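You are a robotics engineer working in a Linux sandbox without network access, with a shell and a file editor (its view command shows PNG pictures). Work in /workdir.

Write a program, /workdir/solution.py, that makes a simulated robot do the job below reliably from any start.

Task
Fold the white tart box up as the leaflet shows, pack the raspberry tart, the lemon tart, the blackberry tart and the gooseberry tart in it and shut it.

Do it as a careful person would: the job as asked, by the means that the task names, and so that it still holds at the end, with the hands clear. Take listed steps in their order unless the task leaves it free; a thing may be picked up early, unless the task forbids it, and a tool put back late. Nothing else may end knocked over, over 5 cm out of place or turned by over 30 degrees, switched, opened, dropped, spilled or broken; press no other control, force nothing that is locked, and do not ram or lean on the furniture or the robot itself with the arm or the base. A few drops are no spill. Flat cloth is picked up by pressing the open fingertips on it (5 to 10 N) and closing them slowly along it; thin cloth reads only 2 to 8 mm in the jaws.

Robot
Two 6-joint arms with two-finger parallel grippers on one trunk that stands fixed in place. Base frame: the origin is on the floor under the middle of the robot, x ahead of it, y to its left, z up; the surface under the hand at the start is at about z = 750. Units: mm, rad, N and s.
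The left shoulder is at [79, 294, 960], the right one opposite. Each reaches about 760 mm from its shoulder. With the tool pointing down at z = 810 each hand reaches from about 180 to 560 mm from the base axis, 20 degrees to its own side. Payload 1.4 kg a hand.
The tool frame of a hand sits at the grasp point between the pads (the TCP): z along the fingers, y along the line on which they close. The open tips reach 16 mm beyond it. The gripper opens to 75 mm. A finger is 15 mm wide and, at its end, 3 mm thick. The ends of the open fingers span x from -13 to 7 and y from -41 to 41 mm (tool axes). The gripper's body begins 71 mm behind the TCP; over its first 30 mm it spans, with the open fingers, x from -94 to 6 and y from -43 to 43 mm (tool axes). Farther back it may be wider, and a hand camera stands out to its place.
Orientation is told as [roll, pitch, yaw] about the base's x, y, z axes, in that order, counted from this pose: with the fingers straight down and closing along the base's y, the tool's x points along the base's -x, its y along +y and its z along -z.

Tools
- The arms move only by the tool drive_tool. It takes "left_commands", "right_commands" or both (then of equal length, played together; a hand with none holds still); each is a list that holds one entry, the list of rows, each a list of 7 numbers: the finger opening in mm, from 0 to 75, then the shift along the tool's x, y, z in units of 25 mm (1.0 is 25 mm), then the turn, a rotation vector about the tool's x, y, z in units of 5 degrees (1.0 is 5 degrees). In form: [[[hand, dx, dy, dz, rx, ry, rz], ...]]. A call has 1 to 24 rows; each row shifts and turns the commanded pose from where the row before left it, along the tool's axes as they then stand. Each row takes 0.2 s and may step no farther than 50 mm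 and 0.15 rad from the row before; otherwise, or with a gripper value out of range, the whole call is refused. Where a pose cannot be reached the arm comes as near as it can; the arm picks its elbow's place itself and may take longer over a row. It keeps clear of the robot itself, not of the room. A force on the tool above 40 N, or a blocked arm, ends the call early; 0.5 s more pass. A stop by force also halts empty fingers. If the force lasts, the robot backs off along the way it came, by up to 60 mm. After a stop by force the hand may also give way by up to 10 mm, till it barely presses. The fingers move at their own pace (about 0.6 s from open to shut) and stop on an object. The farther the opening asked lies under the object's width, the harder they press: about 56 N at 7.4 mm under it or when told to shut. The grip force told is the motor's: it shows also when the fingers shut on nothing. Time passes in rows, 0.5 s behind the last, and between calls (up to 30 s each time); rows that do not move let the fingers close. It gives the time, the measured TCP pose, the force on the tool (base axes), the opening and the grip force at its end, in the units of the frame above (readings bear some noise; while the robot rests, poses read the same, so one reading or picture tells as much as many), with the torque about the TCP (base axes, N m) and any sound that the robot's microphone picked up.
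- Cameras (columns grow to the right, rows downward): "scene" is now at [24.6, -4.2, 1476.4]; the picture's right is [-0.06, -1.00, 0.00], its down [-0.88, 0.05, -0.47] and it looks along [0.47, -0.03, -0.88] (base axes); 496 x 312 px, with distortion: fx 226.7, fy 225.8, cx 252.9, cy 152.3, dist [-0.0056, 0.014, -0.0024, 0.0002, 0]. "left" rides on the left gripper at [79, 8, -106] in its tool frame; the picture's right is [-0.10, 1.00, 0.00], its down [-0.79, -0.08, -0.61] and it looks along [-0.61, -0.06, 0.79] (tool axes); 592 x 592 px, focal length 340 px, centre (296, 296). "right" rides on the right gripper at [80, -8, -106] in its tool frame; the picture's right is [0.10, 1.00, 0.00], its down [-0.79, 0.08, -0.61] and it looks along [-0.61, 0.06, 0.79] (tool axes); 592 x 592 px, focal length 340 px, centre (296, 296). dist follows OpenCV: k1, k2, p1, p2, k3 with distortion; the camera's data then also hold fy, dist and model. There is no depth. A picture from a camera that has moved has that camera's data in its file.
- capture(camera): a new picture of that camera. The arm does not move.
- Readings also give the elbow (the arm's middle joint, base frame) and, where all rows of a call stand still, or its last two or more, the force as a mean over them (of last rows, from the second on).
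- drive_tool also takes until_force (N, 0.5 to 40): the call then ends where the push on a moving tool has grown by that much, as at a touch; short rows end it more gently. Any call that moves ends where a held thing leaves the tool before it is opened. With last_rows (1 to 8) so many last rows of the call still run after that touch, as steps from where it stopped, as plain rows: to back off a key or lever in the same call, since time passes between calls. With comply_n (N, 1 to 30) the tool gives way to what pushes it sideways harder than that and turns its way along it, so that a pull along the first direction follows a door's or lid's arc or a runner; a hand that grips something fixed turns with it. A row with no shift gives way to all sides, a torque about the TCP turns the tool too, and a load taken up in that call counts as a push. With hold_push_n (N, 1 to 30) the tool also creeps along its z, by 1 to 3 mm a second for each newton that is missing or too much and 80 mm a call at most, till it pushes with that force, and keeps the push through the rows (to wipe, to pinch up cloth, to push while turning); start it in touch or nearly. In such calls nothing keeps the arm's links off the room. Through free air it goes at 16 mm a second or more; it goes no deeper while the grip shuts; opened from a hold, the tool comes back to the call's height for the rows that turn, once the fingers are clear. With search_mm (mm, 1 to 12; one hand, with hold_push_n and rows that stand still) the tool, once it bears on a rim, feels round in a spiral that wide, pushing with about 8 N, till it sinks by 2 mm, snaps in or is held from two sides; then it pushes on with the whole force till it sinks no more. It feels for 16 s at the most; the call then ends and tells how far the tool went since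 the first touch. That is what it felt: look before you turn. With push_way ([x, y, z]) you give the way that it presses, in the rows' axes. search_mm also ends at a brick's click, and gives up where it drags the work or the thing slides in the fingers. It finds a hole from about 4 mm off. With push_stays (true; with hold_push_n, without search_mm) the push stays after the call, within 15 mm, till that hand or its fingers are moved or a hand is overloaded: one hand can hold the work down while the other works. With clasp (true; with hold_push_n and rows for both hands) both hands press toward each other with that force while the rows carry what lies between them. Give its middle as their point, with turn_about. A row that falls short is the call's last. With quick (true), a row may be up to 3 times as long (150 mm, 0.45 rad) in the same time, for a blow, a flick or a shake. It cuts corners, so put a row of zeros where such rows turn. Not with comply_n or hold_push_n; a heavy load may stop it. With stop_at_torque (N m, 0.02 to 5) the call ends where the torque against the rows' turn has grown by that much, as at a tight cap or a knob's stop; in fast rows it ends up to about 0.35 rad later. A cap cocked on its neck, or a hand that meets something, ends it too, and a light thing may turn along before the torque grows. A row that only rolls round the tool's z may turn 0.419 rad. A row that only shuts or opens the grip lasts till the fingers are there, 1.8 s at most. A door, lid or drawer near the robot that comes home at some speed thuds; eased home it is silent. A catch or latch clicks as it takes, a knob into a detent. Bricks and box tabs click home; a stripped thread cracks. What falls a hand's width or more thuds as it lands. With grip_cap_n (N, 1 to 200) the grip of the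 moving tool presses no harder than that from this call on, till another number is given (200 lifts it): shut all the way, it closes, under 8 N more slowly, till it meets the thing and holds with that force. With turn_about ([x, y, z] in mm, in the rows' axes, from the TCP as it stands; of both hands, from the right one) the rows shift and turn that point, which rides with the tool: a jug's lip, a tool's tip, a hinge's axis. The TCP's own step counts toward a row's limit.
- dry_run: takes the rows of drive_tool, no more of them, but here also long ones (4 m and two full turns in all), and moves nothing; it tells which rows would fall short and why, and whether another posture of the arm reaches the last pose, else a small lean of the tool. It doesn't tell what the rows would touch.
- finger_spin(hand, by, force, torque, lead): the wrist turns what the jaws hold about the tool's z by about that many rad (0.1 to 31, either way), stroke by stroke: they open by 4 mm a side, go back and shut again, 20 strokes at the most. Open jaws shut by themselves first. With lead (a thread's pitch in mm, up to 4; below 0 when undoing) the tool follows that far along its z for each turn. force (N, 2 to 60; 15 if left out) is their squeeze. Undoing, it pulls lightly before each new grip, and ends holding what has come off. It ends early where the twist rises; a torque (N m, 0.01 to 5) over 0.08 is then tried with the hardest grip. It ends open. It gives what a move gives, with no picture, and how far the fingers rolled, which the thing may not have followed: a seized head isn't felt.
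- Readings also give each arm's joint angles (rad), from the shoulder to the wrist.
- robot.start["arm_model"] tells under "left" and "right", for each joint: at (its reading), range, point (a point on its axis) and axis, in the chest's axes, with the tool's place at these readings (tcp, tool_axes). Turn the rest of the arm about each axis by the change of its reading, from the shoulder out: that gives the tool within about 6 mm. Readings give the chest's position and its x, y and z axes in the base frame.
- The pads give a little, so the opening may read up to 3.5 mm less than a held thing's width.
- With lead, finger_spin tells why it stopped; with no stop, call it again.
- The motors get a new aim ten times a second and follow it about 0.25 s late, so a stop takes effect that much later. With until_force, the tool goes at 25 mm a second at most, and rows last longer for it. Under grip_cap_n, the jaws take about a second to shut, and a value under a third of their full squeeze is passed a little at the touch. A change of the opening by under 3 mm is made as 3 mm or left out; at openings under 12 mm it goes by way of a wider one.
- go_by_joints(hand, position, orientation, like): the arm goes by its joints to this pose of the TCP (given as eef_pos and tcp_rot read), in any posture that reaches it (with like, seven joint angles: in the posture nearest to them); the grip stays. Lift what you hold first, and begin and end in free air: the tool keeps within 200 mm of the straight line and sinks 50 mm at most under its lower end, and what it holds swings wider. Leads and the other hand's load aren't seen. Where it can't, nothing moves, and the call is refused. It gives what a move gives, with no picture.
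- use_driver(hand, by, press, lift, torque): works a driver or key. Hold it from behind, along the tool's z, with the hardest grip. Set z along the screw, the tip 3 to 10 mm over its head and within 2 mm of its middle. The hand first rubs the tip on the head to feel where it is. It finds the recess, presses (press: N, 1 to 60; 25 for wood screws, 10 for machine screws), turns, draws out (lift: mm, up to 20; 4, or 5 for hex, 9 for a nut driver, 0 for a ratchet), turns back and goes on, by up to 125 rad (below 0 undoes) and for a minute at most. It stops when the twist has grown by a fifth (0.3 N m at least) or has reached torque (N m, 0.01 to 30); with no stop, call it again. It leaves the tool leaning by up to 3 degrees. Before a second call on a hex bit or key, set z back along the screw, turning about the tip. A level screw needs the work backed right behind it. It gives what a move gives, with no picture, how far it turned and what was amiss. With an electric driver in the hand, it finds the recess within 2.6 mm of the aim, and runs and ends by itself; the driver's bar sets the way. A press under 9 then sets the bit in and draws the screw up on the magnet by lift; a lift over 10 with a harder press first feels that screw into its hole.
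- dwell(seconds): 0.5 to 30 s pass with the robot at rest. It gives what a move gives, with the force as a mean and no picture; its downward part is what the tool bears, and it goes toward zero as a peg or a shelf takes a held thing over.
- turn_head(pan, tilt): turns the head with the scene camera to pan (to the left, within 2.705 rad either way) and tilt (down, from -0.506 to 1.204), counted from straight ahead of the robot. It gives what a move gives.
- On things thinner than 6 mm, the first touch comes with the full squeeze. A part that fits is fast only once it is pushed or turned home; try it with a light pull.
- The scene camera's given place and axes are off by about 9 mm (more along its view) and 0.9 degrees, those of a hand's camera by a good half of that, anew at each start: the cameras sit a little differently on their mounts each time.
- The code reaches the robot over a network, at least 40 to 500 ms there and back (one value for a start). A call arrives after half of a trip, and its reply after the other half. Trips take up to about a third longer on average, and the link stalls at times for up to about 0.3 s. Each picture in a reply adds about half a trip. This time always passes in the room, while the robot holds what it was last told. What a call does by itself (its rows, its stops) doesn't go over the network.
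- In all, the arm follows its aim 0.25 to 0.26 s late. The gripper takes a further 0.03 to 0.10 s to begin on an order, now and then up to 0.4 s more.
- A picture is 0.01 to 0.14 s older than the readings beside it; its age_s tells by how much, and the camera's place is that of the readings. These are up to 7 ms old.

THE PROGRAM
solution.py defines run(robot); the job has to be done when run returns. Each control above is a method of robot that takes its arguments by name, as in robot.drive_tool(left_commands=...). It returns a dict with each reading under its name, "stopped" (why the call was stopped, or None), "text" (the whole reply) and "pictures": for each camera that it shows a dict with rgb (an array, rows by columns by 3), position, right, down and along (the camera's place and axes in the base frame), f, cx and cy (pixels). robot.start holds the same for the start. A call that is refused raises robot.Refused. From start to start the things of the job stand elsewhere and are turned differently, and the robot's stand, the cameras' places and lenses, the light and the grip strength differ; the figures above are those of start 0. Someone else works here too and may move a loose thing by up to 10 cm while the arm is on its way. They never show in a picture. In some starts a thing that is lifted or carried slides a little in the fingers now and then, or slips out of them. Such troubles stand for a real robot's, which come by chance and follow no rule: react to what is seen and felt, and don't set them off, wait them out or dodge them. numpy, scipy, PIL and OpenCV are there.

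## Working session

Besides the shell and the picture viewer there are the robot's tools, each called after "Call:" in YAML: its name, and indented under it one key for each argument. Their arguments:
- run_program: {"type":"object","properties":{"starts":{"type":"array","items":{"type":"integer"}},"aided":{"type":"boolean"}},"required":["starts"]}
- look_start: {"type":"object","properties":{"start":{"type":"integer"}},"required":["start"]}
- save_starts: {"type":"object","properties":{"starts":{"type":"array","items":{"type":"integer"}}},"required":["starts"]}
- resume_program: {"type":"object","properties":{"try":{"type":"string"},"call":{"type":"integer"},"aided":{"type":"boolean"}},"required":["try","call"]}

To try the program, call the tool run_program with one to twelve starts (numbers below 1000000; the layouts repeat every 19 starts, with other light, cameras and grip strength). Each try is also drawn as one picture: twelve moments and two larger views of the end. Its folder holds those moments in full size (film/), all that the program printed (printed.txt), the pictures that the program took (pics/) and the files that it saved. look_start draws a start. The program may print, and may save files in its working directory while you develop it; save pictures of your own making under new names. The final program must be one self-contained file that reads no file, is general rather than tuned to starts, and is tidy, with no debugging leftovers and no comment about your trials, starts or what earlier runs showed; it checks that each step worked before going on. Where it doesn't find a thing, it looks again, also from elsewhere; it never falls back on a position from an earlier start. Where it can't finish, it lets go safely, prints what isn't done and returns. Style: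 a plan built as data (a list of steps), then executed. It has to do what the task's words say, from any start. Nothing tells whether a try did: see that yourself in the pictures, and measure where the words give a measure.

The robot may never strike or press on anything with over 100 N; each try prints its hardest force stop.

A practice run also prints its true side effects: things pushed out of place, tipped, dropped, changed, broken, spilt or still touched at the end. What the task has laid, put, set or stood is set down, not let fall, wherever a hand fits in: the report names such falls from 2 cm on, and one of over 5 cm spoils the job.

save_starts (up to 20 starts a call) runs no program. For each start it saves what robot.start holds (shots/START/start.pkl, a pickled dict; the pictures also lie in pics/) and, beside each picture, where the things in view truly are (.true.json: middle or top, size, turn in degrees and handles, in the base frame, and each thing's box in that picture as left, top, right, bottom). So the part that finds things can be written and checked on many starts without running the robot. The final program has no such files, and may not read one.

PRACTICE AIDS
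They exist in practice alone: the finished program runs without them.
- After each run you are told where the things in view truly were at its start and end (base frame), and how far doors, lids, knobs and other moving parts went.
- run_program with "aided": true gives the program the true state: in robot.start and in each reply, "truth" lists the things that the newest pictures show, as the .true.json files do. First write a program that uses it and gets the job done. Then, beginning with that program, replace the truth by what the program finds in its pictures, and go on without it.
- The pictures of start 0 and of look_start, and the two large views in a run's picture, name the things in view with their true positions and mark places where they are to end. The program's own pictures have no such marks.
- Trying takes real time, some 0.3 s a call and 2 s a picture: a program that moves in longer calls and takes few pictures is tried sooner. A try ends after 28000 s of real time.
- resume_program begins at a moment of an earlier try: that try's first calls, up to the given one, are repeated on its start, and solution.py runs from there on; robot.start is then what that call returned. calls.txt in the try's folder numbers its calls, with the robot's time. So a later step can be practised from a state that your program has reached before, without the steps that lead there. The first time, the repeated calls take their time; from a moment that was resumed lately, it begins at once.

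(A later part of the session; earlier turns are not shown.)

```bash
cd /workdir; cat fin/5_arm* fin/6_rig*
```

```text
# ---------------------------------------------------------------- the arms


class Arm:
    """One arm: its command, and the errors between what its motors read and where it truly is."""

    # Joint offsets, sag of three joints per N m, turn and shift of the camera on its mount.
    PRIOR = np.r_[np.zeros(6), 0.0012, 0.0016, 0.0065, np.zeros(6)]
    SPREAD = np.r_[np.full(6, 0.035), 0.0007, 0.0007, 0.002, np.full(3, 0.007), np.full(3, 4.0)]
    TIP_CORNER = np.array([5.9, 1.7, 15.7])

    def __init__(self, start, hand):
        self.hand, self.chain, self.errors = hand, Chain(start, hand), self.PRIOR.copy()
        (position, rotation), (eye, axes) = read_pose(start, hand), View(start["pictures"][hand]).pose
        self.mount = rotation.T @ (eye - position), rotation.T @ axes
        self.sightings, self.tips = [], None
        self.offset, self.cap, self.holding = np.zeros(3), 200, False
        self.take_over(start, start[hand + "_width"])

    def take_over(self, reply, width):
        """Goes on from where the hand is."""
        self.q = self.sent = self.joints(reply)
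        self.lead, self.trim, self.goal = np.zeros(6), np.zeros(3), self.pose_at(self.q, width)

    def joints(self, reply):
        q = np.array(reply[self.hand + "_joint angles"])[Chain.JOINTS]
        exact = self.chain.inverse(*read_pose(reply, self.hand), q)
        return q if exact is None else exact

    def bend(self, weight, errors):
        return errors[:6] + np.r_[0, errors[6:9], 0, 0] * weight

    def true_pose(self, q):
        return self.chain.forward(q + self.bend(self.chain.weight(q), self.errors))[:2]

    def pose_at(self, q, width):
        position, rotation = self.true_pose(q)
        return Pose(WORLD.local(position + rotation @ TIP), rotation, width)

    def camera_on(self, position, rotation, errors):
        return position + rotation @ (self.mount[0] + errors[12:]), rotation @ self.mount[1] @ turn(errors[9:12])

    def solve(self, pose, q=None):
        """The motor angles (near q) that truly put the finger tips at this pose, or None."""
        position = WORLD.world(pose.tip) - pose.rotation @ TIP
        first = self.chain.postures(position, pose.rotation) if q is None else q + self.errors[:6]
        true = self.chain.inverse(position, pose.rotation, first)
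        return None if true is None else true - self.bend(self.chain.weight(true - self.errors[:6]), self.errors)

    def balls(self, q, width):
        """The hand, wrist and forearm (the last seven) as balls in the base frame, for one posture or many."""
        position, rotation, points, _ = self.chain.forward(q + self.errors[:6])
        hand = hand_balls(width)
        shares = np.linspace(0, 1, 7)[:, None]
        centres = np.concatenate([hand[:, :3] @ np.swapaxes(rotation, -1, -2) + position[..., None, :],
                                  points[..., 4:5, :], points[..., 3:5, :].mean(-2, keepdims=True),
                                  points[..., 2:3, :] * shares + points[..., 3:4, :] * (1 - shares)], -2)
        radii = np.broadcast_to(np.r_[hand[:, 3], np.full(9, 42.0)][:, None], centres.shape[:-1] + (1,))
        return np.concatenate([centres, radii], -1)

    def cover(self, q, width):
        """Balls that cover all of the arm in a picture."""
        points = self.chain.forward(q + self.errors[:6])[2]
        links = np.r_[np.linspace(points[1], points[2], 8), np.linspace(points[2], points[3], 10)]
        return np.r_[self.balls(q, width) + [0, 0, 0, 9], np.c_[links, np.r_[np.full(8, 70), np.linspace(75, 52, 10)]]]

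    def rows_for(self, poses):
        """For each pose of the base frame the row of drive_tool and the arm's state after it."""
        q, lead, sent, rows = self.q, self.lead, self.sent, []
        for pose in poses:
            before, q = q, self.solve(pose.but(shift=self.trim), q)
            if q is None:
                raise Trouble(f"the {self.hand} hand cannot reach far enough")
            lead = np.clip(lead + 2 * (q - before), -Chain.FRICTION, Chain.FRICTION)
            command = q + lead + self.chain.effort(q, pose.push) * (Chain.GIVE + Chain.HIDDEN_GIVE)
            command = np.clip(command, self.chain.limits[:, 0] + 0.035, self.chain.limits[:, 1] - 0.035)
            step = self.chain.step(sent, command)
            count = int(max(np.linalg.norm(step[:3]) / 46, np.linalg.norm(step[3:]) / 0.143)) + 1
            for part in np.linspace(sent, command, count + 1)[1:]:
                row = np.r_[np.clip(pose.width, 0, 75), self.chain.step(sent, part) / np.repeat([25, np.radians(5)], 3)]
                rows.append((row.tolist(), (q, lead, part, pose)))
                sent = part
        return rows

    def add_sighting(self, q, fit):
        covariance = fit.covariance[3:, 3:] + np.diag(np.repeat([0.003, 0.8], 3) ** 2)
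        whiten = np.linalg.inv(np.linalg.cholesky(covariance))
        self.sightings.append((q, self.chain.weight(q), fit.box, *fit.pose, whiten))

    def misfits(self, errors, box):
        """All sightings of the flat blank and of the finger tips against the model, in standard deviations."""
        parts = [(errors - self.PRIOR) / self.SPREAD]
        for q, weight, seen, eye, axes, whiten in self.sightings:
            position, rotation = self.camera_on(*self.chain.forward(q + self.bend(weight, errors))[:2], errors)
            rotation = seen.rotation @ box.rotation.T @ rotation
            parts.append(whiten @ np.r_[rotvec(rotation @ axes.T), seen.world(box.local(position)) - eye])
        if self.tips:
            lens, pixels, width = self.tips
            corners = np.array([(self.TIP_CORNER + EY * width / 2) * [1, side, 1] for side in (-1, 1)])
            parts.append((project(corners, self.camera_on(np.zeros(3), np.eye(3), errors), *lens) - pixels).ravel())
        return np.concatenate(parts)


def fit_errors(arms, guess):
    """Fits both arms' errors and the blank's place to all sightings; gives that place."""
    spread = np.array([10.0, 10.0, 1.7])

    def misfits(x):
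        parts = [arm.misfits(errors, Frame(*x[30:])) for arm, errors in zip(arms, x[:30].reshape(2, -1))]
        return np.concatenate(parts + [(x[30:] - guess.values) / spread])

    first = np.concatenate([arm.errors for arm in arms] + [guess.values])
    scale = np.r_[Arm.SPREAD, Arm.SPREAD, spread]
    x = least_squares(misfits, first, x_scale=scale, loss="soft_l1", f_scale=2.0, max_nfev=20).x
    for arm, errors in zip(arms, x[:30].reshape(2, -1)):
        arm.errors = errors
        arm.goal = arm.pose_at(arm.q, arm.goal.width)
    return Frame(*x[30:])


def body_gap(balls):
    """How far balls are from the robot's platform and from the arms' feet."""
    x, y, z, radius = np.moveaxis(balls, -1, 0)
    platform = np.hypot(np.maximum(x - 146, 0), np.maximum(z - 835, 0))
    foot = np.hypot(np.maximum(np.hypot(x - 60, np.abs(y) - 300) - 40, 0), np.maximum(z - 990, 0))
    return (np.minimum(platform, foot) - radius).min(-1)
# ---------------------------------------------------------------- moving and looking

# One way to do something: the hand, what speaks against it, its poses in the box frame, and the details.
Option = namedtuple("Option", "hand cost poses detail", defaults=[None])
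BULK = np.array([(79, 0, -112, 21), (-78, -28, -80, 17), (-78, 28, -80, 17), (-10, -28, -80, 17), (-10, 28, -80, 17),
                 (-44, 0, -112, 31), (-44, 0, -166, 42), (1, -3, 12, 5), (1, 3, 12, 5)], float)
PARKED = {hand: Pose((230, y, 180), attitude(0), 75) for hand, y in zip(HANDS, (400, -400))}
WAYS_OUT = (0, 40), (40, 0), (0, 90), (50, 50), (90, 0), (90, 60), (140, 0), (140, 80)
AT_EASE, SAFE_GAP = 20.0, 35.0


def fill(start, path, speed, spin):
    """The path with so many more poses that no row is longer than speed (mm) or spin (degrees)."""
    poses = []
    for pose in path:
        push = np.linalg.norm(pose.push - start.push)
        length = max((np.linalg.norm(pose.tip - start.tip) + push) / speed, push / 4,
                     np.degrees(np.linalg.norm(rotvec(start.rotation.T @ pose.rotation))) / spin)
        count = max(1, int(np.ceil(length - 1e-3)))
        poses += [start.toward(pose, (i + 1) / count) for i in range(count)]
        start = pose
    return poses


def joint_path(postures):
    def count(a, b):
        return int(np.abs((b - a) * [1, 1, 1, 0.55, 0.55, 0.5]).max() / 0.06) + 2

    return np.concatenate([np.linspace(a, b, count(a, b))[1:] for a, b in zip(postures, postures[1:])])


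class Rig:
    """Moves the hands in the box frame, and keeps track of the box."""

    def __init__(self, robot):
        self.robot, self.reply = robot, robot.start
        self.arms = {hand: Arm(robot.start, hand) for hand in HANDS}
        self.box, self.shape, self.other_shapes, self.room = Frame(400, -100, 0), Shape({}), [], None
        self.eye, self.last_views, self.tints, self.clicks = None, {}, {}, 0
        self.sheet, self.tarts, self.packed, self.attempt = None, {}, {}, 0

    def all_tarts(self):
        """Where the tarts were last seen, in the base frame; the packed ones go with the box."""
        return self.tarts | {name: self.box.world(middle) for name, middle in self.packed.items()}

    def for_arm(self, hand, pose):
        """A pose of the box frame as the arm's model has to take it."""
        return pose.seen_from(WORLD, self.box).but(shift=-self.arms[hand].offset)

    def in_box(self, hand, pose):
        return pose.but(shift=self.arms[hand].offset).seen_from(self.box, WORLD)

    def goal(self, hand):
        return self.in_box(hand, self.arms[hand].goal)

    def width(self, hand):
        return self.reply[hand + "_width"]

    def joints(self, hand):
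        """The joints' angles, less what the hand's push has bent them by."""
        arm = self.arms[hand]
        q = arm.joints(self.reply)
        return q - arm.chain.effort(q, arm.goal.push) * Chain.HIDDEN_GIVE

    def where(self, hand):
        """The pose that the hand has got to."""
        return self.in_box(hand, self.arms[hand].pose_at(self.joints(hand), self.width(hand)))

    def lag(self, hand):
        """How far the finger tips are held back from their goal."""
        return np.linalg.norm(self.where(hand).tip - self.goal(hand).tip)

    def call(self, control, **arguments):
        try:
            self.reply = {**self.reply, **getattr(self.robot, control)(**arguments)}
        except self.robot.Refused as refusal:
            raise Trouble(f"{control} was refused: {refusal}") from refusal
        self.clicks += sum(line.count("click") for line in self.reply["text"].split("\n") if line.startswith("heard"))

    def pause(self, seconds):
        self.call("dwell", seconds=seconds)

    def go(self, hand, *path, speed=35.0, spin=6.5, rest=0, cap=None):
        """Takes a hand through poses; it rests for so many rows at the end. cap limits the grip from now on."""
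        arm = self.arms[hand]
        poses = fill(arm.goal, [self.for_arm(hand, pose) for pose in path], speed, spin)
        rows = arm.rows_for(poses + poses[-1:] * rest)
        while rows:
            extra, arm.cap = ({}, arm.cap) if cap in (None, arm.cap) else ({"grip_cap_n": cap}, cap)
            before = self.reply
            self.call("drive_tool", **{hand + "_commands": [[row for row, _ in rows[:24]]]}, **extra)
            stop = self.reply["stopped"]
            short = re.search(rf"{hand} hand out of reach(?:.*short by ([\d.]+) mm and ([\d.]+) rad)?", self.reply["text"])
            done = int(re.search(r"row (\d+)", stop)[1]) if stop and "row" in stop else min(len(rows), 24)
            (arm.q, arm.lead, arm.sent, arm.goal), rows = rows[done - 1][1], rows[done:]
            if stop:
                self.restore(OTHER[hand], before)
            if stop or short:
                with suppress(Trouble):
                    self.call("go_by_joints", hand=hand, position=list(self.reply[hand + "_eef_pos"]),
                              orientation=list(self.reply[hand + "_tcp_rot"]), like=list(self.reply[hand + "_joint angles"]))
                arm.take_over(self.reply, arm.goal.width)
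                if stop and (arm.holding or "left the tool" not in stop):
                    raise Trouble(stop)
                if short and not (short[1] and float(short[1]) < 4 and float(short[2]) < 0.1):
                    raise Trouble(f"the {hand} arm is in the robot's own way")
                rows = arm.rows_for([state[-1] for _, state in rows] or poses[-1:] * bool(stop))
            if arm.holding and self.width(hand) < 0.8:
                raise Trouble(f"the {hand} hand has lost its hold")

    def restore(self, hand, before):
        """A stop leaves the resting hand slack as well; if it was pressing, it presses again."""
        arm, goal = self.arms[hand], self.goal(hand)
        arm.take_over(before, goal.width)
        if goal.push.any():
            self.go(hand, goal)

    def settle(self, hand, axes=(1, 1, 0), within=1.5):
        """Shifts the command until the tips rest at their goal despite the joints' friction."""
        arm = self.arms[hand]
        for _ in range(2):
            miss = (self.goal(hand).tip - self.where(hand).tip) * axes
            if np.linalg.norm(miss) > within:
                arm.trim = np.clip(arm.trim + 0.7 * self.box.rotation @ miss, -12, 12)
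                self.go(hand, self.goal(hand))

    def gap(self, balls):
        """How far balls of the base frame are from the things and from the card, in any shape that it may have."""
        local = np.concatenate([self.box.local(balls[..., :3]), balls[..., 3:]], -1)
        gaps = np.min([shape.gap(local) for shape in (self.shape, *self.other_shapes)], 0)
        return np.minimum(gaps, self.room.gap(balls)) if self.room else gaps

    def clearance(self, hand, postures, width):
        """The share of a safe distance that the arm keeps on a way; that distance grows from what its ends have."""
        other, balls = self.arms[OTHER[hand]], self.arms[hand].balls(postures, width)
        own = np.minimum(gap_between(balls, other.balls(other.q, other.goal.width)), body_gap(balls[:, :-7]))
        gaps, growth = np.minimum(self.gap(balls), 3.2 * (own - 21)), 6 * np.arange(len(postures))
        safe = np.minimum(np.minimum(gaps[0] + growth, gaps[-1] + growth[::-1]), SAFE_GAP)
        return 1 - ((safe - gaps) / (np.maximum(safe, 0) + 10)).max()

    def travel(self, hand, pose, least=0.15):
        """Takes a hand through free air, by the shortest of several ways that keeps clear of everything."""
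        arm = self.arms[hand]
        last = arm.solve(self.for_arm(hand, pose))
        if last is None:
            raise Trouble(f"the {hand} hand cannot reach far enough")
        if np.abs(last - arm.q).max() > 0.5:
            arm.offset, arm.trim = np.zeros(3), np.zeros(3)

        def exits(end, q):
            raised = [arm.solve(end.back(back).but(shift=EZ * up), q) for back, up in WAYS_OUT]
            return [[q]] + [[q, high] for high in raised if high is not None and arm.chain.room(high) > 0.03]

        ways = []
        for out, home in product(exits(arm.goal, arm.q), exits(self.for_arm(hand, pose), last)):
            middles = (out[-1] + home[-1]) / 2 - np.outer((0.2, 0.45, 0.7), (0, 0.8, 0.3, -1.1, 0, 0))
            ways += [joint_path(out + middle + home[::-1])
                     for middle in [[]] + [[q] for q in middles if arm.chain.room(q) > 0.04]]
        best, widest = None, -np.inf
        for way in sorted(ways, key=len):
            share = self.clearance(hand, np.r_[[arm.q], way], max(arm.goal.width, pose.width))
            best, widest = (way, share) if share > widest + 0.02 else (best, widest)
            if widest > 0.85:
                break
        self.note_gap(hand, widest)
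        if widest < least:
            raise Trouble(f"there is no clear way for the {hand} hand")
        path = [self.in_box(hand, arm.pose_at(q, arm.goal.width if i < 2 else pose.width)) for i, q in enumerate(best)]
        self.go(hand, *path[:-1], pose, speed=42, spin=8)

    def note_gap(self, hand, gap):
        pass

    def is_parked(self, hand):
        return np.linalg.norm(self.arms[hand].goal.tip - PARKED[hand].tip) < 15

    def park(self, *hands):
        for hand in hands:
            if not self.is_parked(hand):
                self.travel(hand, PARKED[hand].seen_from(self.box, WORLD), -np.inf)

    def comfort(self, places, options, margin=15):
        """For each place of the box and each option, the least room (mm, or half degrees) left to the arm."""
        count = max(len(option.poses) for option in options)
        paths = [(option.poses + option.poses[-1:] * count)[:count] for option in options]
        tips = np.array([[pose.tip for pose in path] for path in paths])
        rotations = np.array([[pose.rotation for pose in path] for path in paths])
        bulk = np.tile(BULK, tips.shape[:2] + (1, 1))
        bulk[..., -2:, 1] += np.multiply.outer([[pose.width for pose in path] for path in paths], [-0.5, 0.5])
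        result = np.empty((len(places), len(options)))
        for hand, arm in self.arms.items():
            own = np.array([option.hand == hand for option in options])
            for i, place in enumerate(places if own.any() else []):
                rotation = place.rotation @ rotations[own]
                position = place.world(tips[own]) - rotation @ TIP
                balls = bulk[own]
                balls[..., :3] = position[..., None, :] + balls[..., :3] @ np.swapaxes(rotation, -1, -2)
                room = 2 * np.degrees(arm.chain.room(arm.chain.postures(position, rotation) - arm.errors[:6]))
                result[i, own] = np.min([room, body_gap(balls) - 30, self.room.gap(balls) - margin], (0, 2))
        return result

    def arm_balls(self, option):
        """The balls of an arm at each pose of an option."""
        arm, poses = self.arms[option.hand], [pose.seen_from(WORLD, self.box) for pose in option.poses]
        rotations = np.array([pose.rotation for pose in poses])
        q = arm.chain.postures(WORLD.world([pose.tip for pose in poses]) - rotations @ TIP, rotations)
        return arm.balls(q - arm.errors[:6], max(pose.width for pose in poses))

    def worth(self, places, options, margin=15):
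        """How good the options are at each place. A new attempt weighs them a little differently."""
        whims = [min(self.attempt, 2) * np.sin(99 * self.attempt * (option.poses[0].rotation @ [1, 2, 3]).sum()) ** 2
                 for option in options]
        costs = np.array([option.cost for option in options]) + 2 * np.array(whims)
        return np.minimum(self.comfort(places, options, margin), AT_EASE) - costs

    def view(self, camera):
        """A new picture, with its camera where the calibration has it and the arms masked."""
        self.call("capture", camera=camera)
        view = View(self.reply["pictures"][camera])
        for hand, arm in self.arms.items():
            if hand == camera:
                view.pose = arm.camera_on(*arm.true_pose(self.joints(hand)), arm.errors)
                view.hide(arm.balls(self.joints(hand), self.width(hand))[:22] + [0, 0, 0, 1.5])
                view.hide(np.r_[self.arms[hand].true_pose(self.joints(hand))[0], 0.8 * self.width(hand) * arm.holding][None])
                view.hidden[450:] = True
                self.last_views[hand] = copy(view)
        if camera == "scene" and self.eye:
            view.pose, view.spread = self.eye, np.repeat([0.004, 1.5], 3)
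        for hand in set(HANDS) - {camera}:
            view.hide(self.arms[hand].cover(self.joints(hand), self.width(hand)))
        view.grade(self.room.is_wood if self.room else before_robot, self.tints.get(camera))
        return view

    def sight(self, hand, reach=25, swing=6, unsure=None):
        """Finds the box, and the unsure creases' angles, in a hand's picture; corrects the hand by it."""
        view, arm = self.view(hand), self.arms[hand]
        fit = locate(view, self.box, self.shape, reach, swing, unsure or {})
        tip = WORLD.world(arm.pose_at(self.joints(hand), 0).tip)
        arm.offset = fit.pose[0] + fit.pose[1] @ view.pose[1].T @ (tip - view.pose[0]) - tip
        self.box, self.shape = fit.box, fit.shape

    def glance(self, hand, reach=15, swing=4):
        """A sighting from nearby, where too little may show to trust its angles; gives the shape seen, if any."""
        known = self.shape
        with suppress(Trouble):
            self.sight(hand, reach, swing)
            seen, self.shape = self.shape, known
            return seen
        return None

    def expect_box(self, hand):
        """The glance before a hand goes in. Only after two failed attempts does it go in without seeing the box."""
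        seen = self.glance(hand, 25, 6)
        if not seen and self.attempt < 2:
            raise Trouble("the box is not where it should be")
        return self.shape.but({hinge: seen[hinge] for hinge in HINGES if seen})

    def vantages(self, hand, unsure):
        """Poses from which this hand's camera can measure the unsure creases, each with the doubt that it leaves."""
        target = np.mean([self.shape.point(name, PANELS[name].hinge) for name in unsure] + [np.zeros(3)], 0)
        options, arm, rated = [], self.arms[hand], []
        distances = (310, 400, 470) if self.other_shapes else (310, 400)
        for yaw, (lean, slant), far in product(range(0, 360, 30), ((-10, 40), (5, 22), (10, 35), (30, 20)), distances):
            rotation = attitude(yaw, lean)
            tip = target - rotation @ (far * np.array([-sin(slant), 0, cos(slant)]) + CAMERA)
            options.append(Option(hand, 0, [Pose(tip, rotation, 75)]))
        for option, comfort in zip(options, self.comfort([self.box], options)[0]):
            if comfort > 8 and self.gap(self.arm_balls(option))[0] > SAFE_GAP + 8:
                view, pose = copy(self.last_views[hand]), option.poses[0].seen_from(WORLD, self.box)
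                view.pose = arm.camera_on(WORLD.world(pose.tip) - pose.rotation @ TIP, pose.rotation, arm.errors)
                view.back(self.room.is_wood)
                view.dark = view.hidden
                doubts, length = Fit(view, self.box, self.shape, [30, 30, 8], dict.fromkeys(unsure, 10.0)).foresee()
                cost = doubts[2:].sum() + doubts[:2].sum() / 4 + 1500 / (length + 1)
                rated.append(Option(hand, cost + np.linalg.norm(pose.tip - arm.goal.tip) / 400, option.poses, view))
        return [option._replace(cost=option.cost + ambiguity(option.detail, self.box, self.shape, unsure))
                for option in sorted(rated, key=lambda option: option.cost)[:12]]

    def inspect(self, unsure, reach=45, swing=12):
        """Measures the box's place and creases from a good viewpoint; tries another if that shows too little."""
        options = sorted((option for hand in HANDS for option in self.vantages(hand, unsure)),
                         key=lambda option: option.cost)
        for hand, _, (pose,), _ in options[:1] + options[3:4]:
            self.park(OTHER[hand])
            with suppress(Trouble):
                self.travel(hand, pose)
                return self.sight(hand, reach, swing, unsure)
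        self.survey(unsure)

    def survey(self, unsure=None, reach=140, swing=35):
        """Finds the box and maps the table with the head's camera, with both hands out of the way."""
        self.park(*HANDS)
        view = self.view("scene")
        fit = locate(view, self.box, self.shape, reach, swing, unsure or {})
        self.box, self.room = fit.box, Room(view, fit.box, fit.shape)
        self.shape = self.shape.but({name: fit.shape[name] for name in unsure or ()})
        if self.sheet is not None:
            self.sheet = self.room.sort_things(self.sheet, self.tarts.values())
        return view


def before_robot(points):
    """A part of the room that is likely to be table."""
    return (np.abs(points[..., 0] - 440) < 120) & (np.abs(points[..., 1] + 180) < 280)
```

```bash
cd /workdir; cat fin/7_holds* fin/9_plan*
```

```text
# ---------------------------------------------------------------- holding and placing the box

GRIP_DEPTH = 27
ON_TABLE = np.array([(x, y, 0) for x, y in oblong(-90, 90, -120, 120)])
BASE = np.array([(x, y, 0) for x, y in oblong(-75, 75, -90, 70)])


class Grip:
    """A hold on a panel's faces: where along its crease, how far from it, the fingers' lean and which way round."""

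    def __init__(self, name, along, depth, lean, flip):
        panel = PANELS[name]
        self.name, self.along, self.depth, self.lean, self.flip = name, along, depth, lean, flip
        self.tip = panel.hinge + panel.axis * along + panel.out * depth
        ahead, across = -panel.out * cos(lean) - panel.axis * sin(lean), EZ * flip
        self.rotation = np.c_[np.cross(across, ahead), across, ahead]

    def on(self, shape, width=0, press=0):
        return Pose(shape.point(self.name, self.tip), shape.places[self.name][0] @ self.rotation, width, -press * EZ)

    def around(self, shape, held, width):
        """Open jaws that stand as for the shape held, but with the panel as it is between them."""
        panel = PANELS[self.name]
        middle = self.tip + panel.out * (panel.length - self.depth) / 2
        return self.on(held, width).but(shift=shape.point(self.name, middle) - held.point(self.name, middle))


def grips(name, alongs, leans, depth=GRIP_DEPTH):
    return [Grip(name, along, depth, lean, flip) for along, lean, flip in product(alongs, leans, (1, -1))]


def blend(first, last, share):
    return Shape({name: first[name] + (last[name] - first[name]) * share for name in PANELS})


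def lid_laid_flat(shape):
    return shape.but(dict.fromkeys(HINGES, 0))


def grip_options(shape, candidates, stages, width, cost=0.0, hand="right"):
    """Ways to take a panel and lead it through the stages; each has the poses to come, to hold and to leave."""
    name = candidates[0].name
    paths = []
    for grip in candidates:
        around = grip.around(shape, stages[0], width)
        paths.append([around.back(55), around] + [grip.on(stage) for stage in stages] + [grip.on(stages[-1], 34).back(45)])
    balls = np.array([[pose.balls() for pose in path] for path in paths])
    coming = np.minimum(shape.gap(balls[:, :2]).min(1), shape.gap((balls[:, 0] + 2 * balls[:, 1]) / 3))
    holding = np.min([stage.gap(balls[:, 2 + i], family(name)) for i, stage in enumerate(stages)], 0)
    return [Option(hand, cost + abs(grip.lean) % 90 / 25 + abs(grip.along) / 40 + max(0, 10 - before) + 2 * max(0, 3 - after),
                   path, (grip, stages))
            for grip, path, before, after in zip(candidates, paths, coming, holding) if before > 2 and after > -3]


def choose(rig, options, places=None):
    if not options:
        raise Trouble("there is no room for the hand")
    return options[rig.worth(places or [rig.box], options).min(0).argmax()]


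def take(rig, option):
    """Takes hold of a panel, and checks that the card is in the jaws."""
    hand, grip, (hover, around, held), planned = option.hand, option.detail[0], option.poses[:3], rig.shape
    rig.travel(hand, hover)
    seen = rig.expect_box(hand)
    rig.arms[hand].offset = rig.arms[hand].offset - rig.box.rotation @ (grip.on(seen).tip - grip.on(planned).tip)
    rig.go(hand, hover, around, speed=10)
    rig.go(hand, around.but(width=20), around.but(width=20), around.toward(held, 0.3).but(width=14),
           around.toward(held, 0.6).but(width=0), held, speed=8, rest=4, cap=200)
    for squeeze in (45, 34):
        if rig.reply[hand + "_gripper_force"] < 30:
            rig.go(hand, held, rest=3, cap=squeeze)
    if not 1.0 < rig.width(hand) < 6.0:
        raise Trouble(f"the {grip.name} is not in the jaws")
    rig.arms[hand].holding = True


def leave(rig, hand, pose, width=40):
    rig.go(hand, pose, speed=15)
    rig.arms[hand].holding = False
    rig.go(hand, pose.but(width=14), pose.but(width=width), pose.but(width=width), pose.but(width=width).back(55), speed=15)


def lead(rig, hand, grip, first, last, step, press=0):
    """Turns the panel in the jaws from one shape of the card to another."""
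    count = int(abs(last[grip.name] - first[grip.name]) / step) + 2
    rig.go(hand, *(grip.on(blend(first, last, share), press=press) for share in np.linspace(0, 1, count)), speed=15)


def between(first, last, share):
    return Frame(*(first.values + (last.values - first.values) * share))


def carry(rig, hand, place):
    """Slides the box to a place by the wall that is in the jaws."""
    if place.distance(rig.box) > 1:
        held = rig.goal(hand).but(push=np.zeros(3))
        path = [held.seen_from(rig.box, between(rig.box, place, share)) for share in np.linspace(0.2, 1, 5)]
        rig.go(hand, *path, speed=12, spin=3, rest=1)
        rig.box = place


def free_space(rig, places, ground):
    """How clear of other things the card lies at each place, and how far these points of it are on the table."""
    points = np.r_[rig.shape.edges()[0][::4], lid_laid_flat(rig.shape).edges()[0][2::4]]
    balls = np.array([np.c_[place.world(points), np.zeros(len(points))] for place in places])
    depth = rig.room.depth[rig.room.cells(np.array([place.world(ground) for place in places]))].min(1)
    return np.min([rig.room.gap(balls) - 8, body_gap(balls), depth], 0)


def best_place(rig, demands, hint, pull=0.02, ground=ON_TABLE):
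    """A place for the box at which each list of options has a good one: where it is, or else near the hint."""
    if not all(demands):
        raise Trouble("there is no room for the hand")
    hint = Frame(*hint)
    places = [Frame(*(hint.values + change))
              for change in product(spread_of(120, 15), spread_of(175, 25), spread_of(40, 8))]
    halfway = free_space(rig, [between(rig.box, place, 0.5) for place in places], ground)
    space = np.minimum(free_space(rig, places, ground), halfway + 8)
    losses = pull * np.array([place.distance(hint) for place in places]) + np.maximum(0, 12 - space) * np.where(space < 0, 3, 1)

    def worth(place):
        worths = [rig.worth([place], options).max() for options in demands]
        return min(worths) + 0.1 * (np.mean(worths) - min(worths))

    bound = min(AT_EASE - min(option.cost for option in options) for options in demands)
    off_table = max(0, -rig.room.depth[rig.room.cells(rig.box.world(ground))].min())
    best, top = rig.box, worth(rig.box) - pull * rig.box.distance(hint) - 3 * off_table + 5
    for i in np.argsort(losses)[:1500]:
        if bound - losses[i] <= top:
            break
        if (score := worth(places[i]) - losses[i]) > top:
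            best, top = places[i], score
    return best


def side_options(rig, sides, leans=range(-40, 41, 20)):
    """Ways to take the box by a side wall that stands."""
    depth, options = GRIP_DEPTH + 8 * bool(rig.packed), []
    for side in sides:
        if rig.shape[side] > 30:
            options += grip_options(rig.shape, grips(side, (-45, -20, 0, 20, 45), leans, depth),
                                    [rig.shape.but({side: 90})], 56, abs(rig.shape[side] - 90) / 10)
    return options


def let_side_go(rig, hand, grip):
    """Opens the jaws on a side wall while they follow it to where it springs."""
    if rig.shape[grip.name] > 70:
        return leave(rig, hand, grip.on(rig.shape))
    rig.arms[hand].holding = False
    held, around = rig.goal(hand), grip.around(rig.shape, rig.shape.but({grip.name: 90}), 50)
    rig.go(hand, *(held.toward(around, share).but(width=width) for share, width in ((0.3, 0), (0.6, 6), (0.9, 10), (1, 14))),
           around, around, around.back(45), speed=15)


def bring(rig, place):
    """Moves the box to a place, with a new hold on the way if need be."""
    for _ in range(3):
        if place.distance(rig.box) < 20:
            return
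        options = side_options(rig, SIDES)
        options += [option._replace(hand="left", cost=option.cost + 6) for option in options]
        for share in (1, 0.65, 0.35):
            goal = between(rig.box, place, share)
            option = choose(rig, options, [rig.box, goal])
            if rig.comfort([rig.box, goal], [option]).min() > 4:
                break
        rig.park(OTHER[option.hand])
        take(rig, option)
        carry(rig, option.hand, goal)
        let_side_go(rig, option.hand, option.detail[0])
        rig.inspect({})


def arrange(rig, demands, hint, pull=0.02, ground=ON_TABLE):
    bring(rig, best_place(rig, demands, hint, pull, ground))


def take_side_to(rig, options, hint, pull=0.02):
    """Takes a side wall and slides the box by it to where the option goes well; gives that option."""
    place = best_place(rig, [options], hint, pull)
    there = rig.worth([place], options)[0]
    here = rig.worth([rig.box], [option._replace(poses=option.poses[:3]) for option in options])[0]
    if np.minimum(here, there).max() < min(there.max() - 4, 8):
        bring(rig, place)
        here = rig.worth([rig.box], [option._replace(poses=option.poses[:3]) for option in options])[0]
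    option = options[np.minimum(here, there).argmax()]
    rig.park(OTHER[option.hand])
    take(rig, option)
    carry(rig, option.hand, place)
    return option


def beside(rig, options, busy, part=slice(None)):
    """The best option among those that stay clear of the other arm, which goes through the option busy."""
    theirs = rig.arm_balls(busy).reshape(-1, 4)
    gaps = [gap_between(rig.arm_balls(option)[part], theirs).min() - 25 for option in options]
    scores = np.min([rig.comfort([rig.box], options)[0], gaps, np.full(len(options), AT_EASE)], 0)
    return options[(scores - [option.cost for option in options]).argmax()]


def pin(rig, option, force):
    """Holds the card down with the finger tips."""
    hover, spot = option.poses
    if np.linalg.norm(rig.goal(option.hand).tip - spot.tip) > 12 or not rig.goal(option.hand).push.any():
        unpin(rig, option.hand)
        rig.travel(option.hand, hover)
        rig.go(option.hand, spot.but(shift=15 * EZ), speed=15)
        rig.go(option.hand, spot, spot.but(push=-force * EZ), speed=6, rest=1)


def unpin(rig, hand, lift=45):
    if rig.goal(hand).push.any():
        pose = rig.goal(hand).but(push=np.zeros(3))
        rig.go(hand, pose, pose.but(shift=lift * EZ), speed=12)
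# ---------------------------------------------------------------- the plan

# wanted: the least angles that creases must keep for the step to count; moved: the creases that it may leave anywhere;
# look: how to see what a failed attempt has left, if the usual way does not serve.
Step = namedtuple("Step", "name action arguments wanted moved look", defaults=[(), {}, (), None])
EARS = ("far front ear", "far back ear", "near back ear", "near front ear")
PLAN = [
    Step("find the blank and the tarts", find_things),
    Step("learn the arms' errors", calibrate),
    Step("stand one side up", stand_sides, (1,), moved=SIDES),
    Step("stand the other side up", stand_sides, (2,), moved=SIDES),
    Step("turn the four ears in", fold_ears, (EARS,), dict.fromkeys(EARS, 60)),
    Step("raise the front wall", tip_box, ("front wall", 78, 96, 35, (390, -275, 5)), {"front wall": 24}),
    Step("lock the inner wall", hem, moved=("front wall", "wall top", "inner wall")),
    Step("raise the back wall", raise_back_wall, (), {"back wall": 18}),
    *(Step(f"start the {name}", start_wing, (name,), {name: 48}) for name in WINGS),
    *(Step(f"press the {name} in", press_wing, (name,), {name: 92}, HINGES) for name in WINGS),
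    Step("fold the flap in", fold_flap, ("flap", 96, SHUTTING_PLACE), {"flap": 44}),
    Step("set the box ready", make_ready),
    *(Step(f"pack the {name} tart", pack, (name,)) for name in FILLINGS),
    Step("see that all four are in", check_tarts),
    Step("shut the lid", shut_lid, (), {"back wall": 80, "lid": 84, "flap": 80}, look=see_lid),
]


def let_go(rig):
    """Opens the hands where they are and draws them back into free air."""
    for hand, arm in rig.arms.items():
        arm.holding = False
        if not rig.is_parked(hand):
            with suppress(Trouble):
                pose = rig.where(hand)
                wide = pose.but(width=min(max(pose.width + 14, 60), 75))
                rig.go(hand, pose.but(width=pose.width + 14), wide, rest=3, cap=200)
                rig.go(hand, wide.back(45), wide.back(45).but(shift=25 * EZ), speed=10)


def recover(rig, step):
    """Lets go and looks how things stand; says whether that has become clear."""
    let_go(rig)
    names = [name for name in (*step.wanted, *step.moved) if name not in SIDES + EARS or rig.shape[name] < 77]
    unsure = {name: (-22 if name in EARS else 0, 102) for name in names}
    with suppress(Trouble):
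        if step.look:
            step.look(rig)
        elif rig.tints:
            rig.survey(unsure)
            rig.inspect(unsure, 20, 6)
        return True
    return False


def carry_out(rig, step):
    """Tries a step until it is seen to have worked; says whether it has."""
    for attempt in range(5):
        rig.attempt = attempt
        try:
            step.action(rig, *step.arguments)
        except Trouble as trouble:
            print(f"{step.name}: {trouble}")
            if not (recover(rig, step) and step.wanted):
                continue
        if all(rig.shape[name] >= least - 2 * attempt for name, least in step.wanted.items()):
            return True
    return False


def run(robot):
    rig = Rig(robot)
    for i, step in enumerate(PLAN):
        if not carry_out(rig, step):
            let_go(rig)
            print("Not done:", "; ".join(rest.name for rest in PLAN[i:]))
            break
    else:
        print("The box is folded, packed and shut.")
    with suppress(Trouble):
        rig.park(*HANDS)
```

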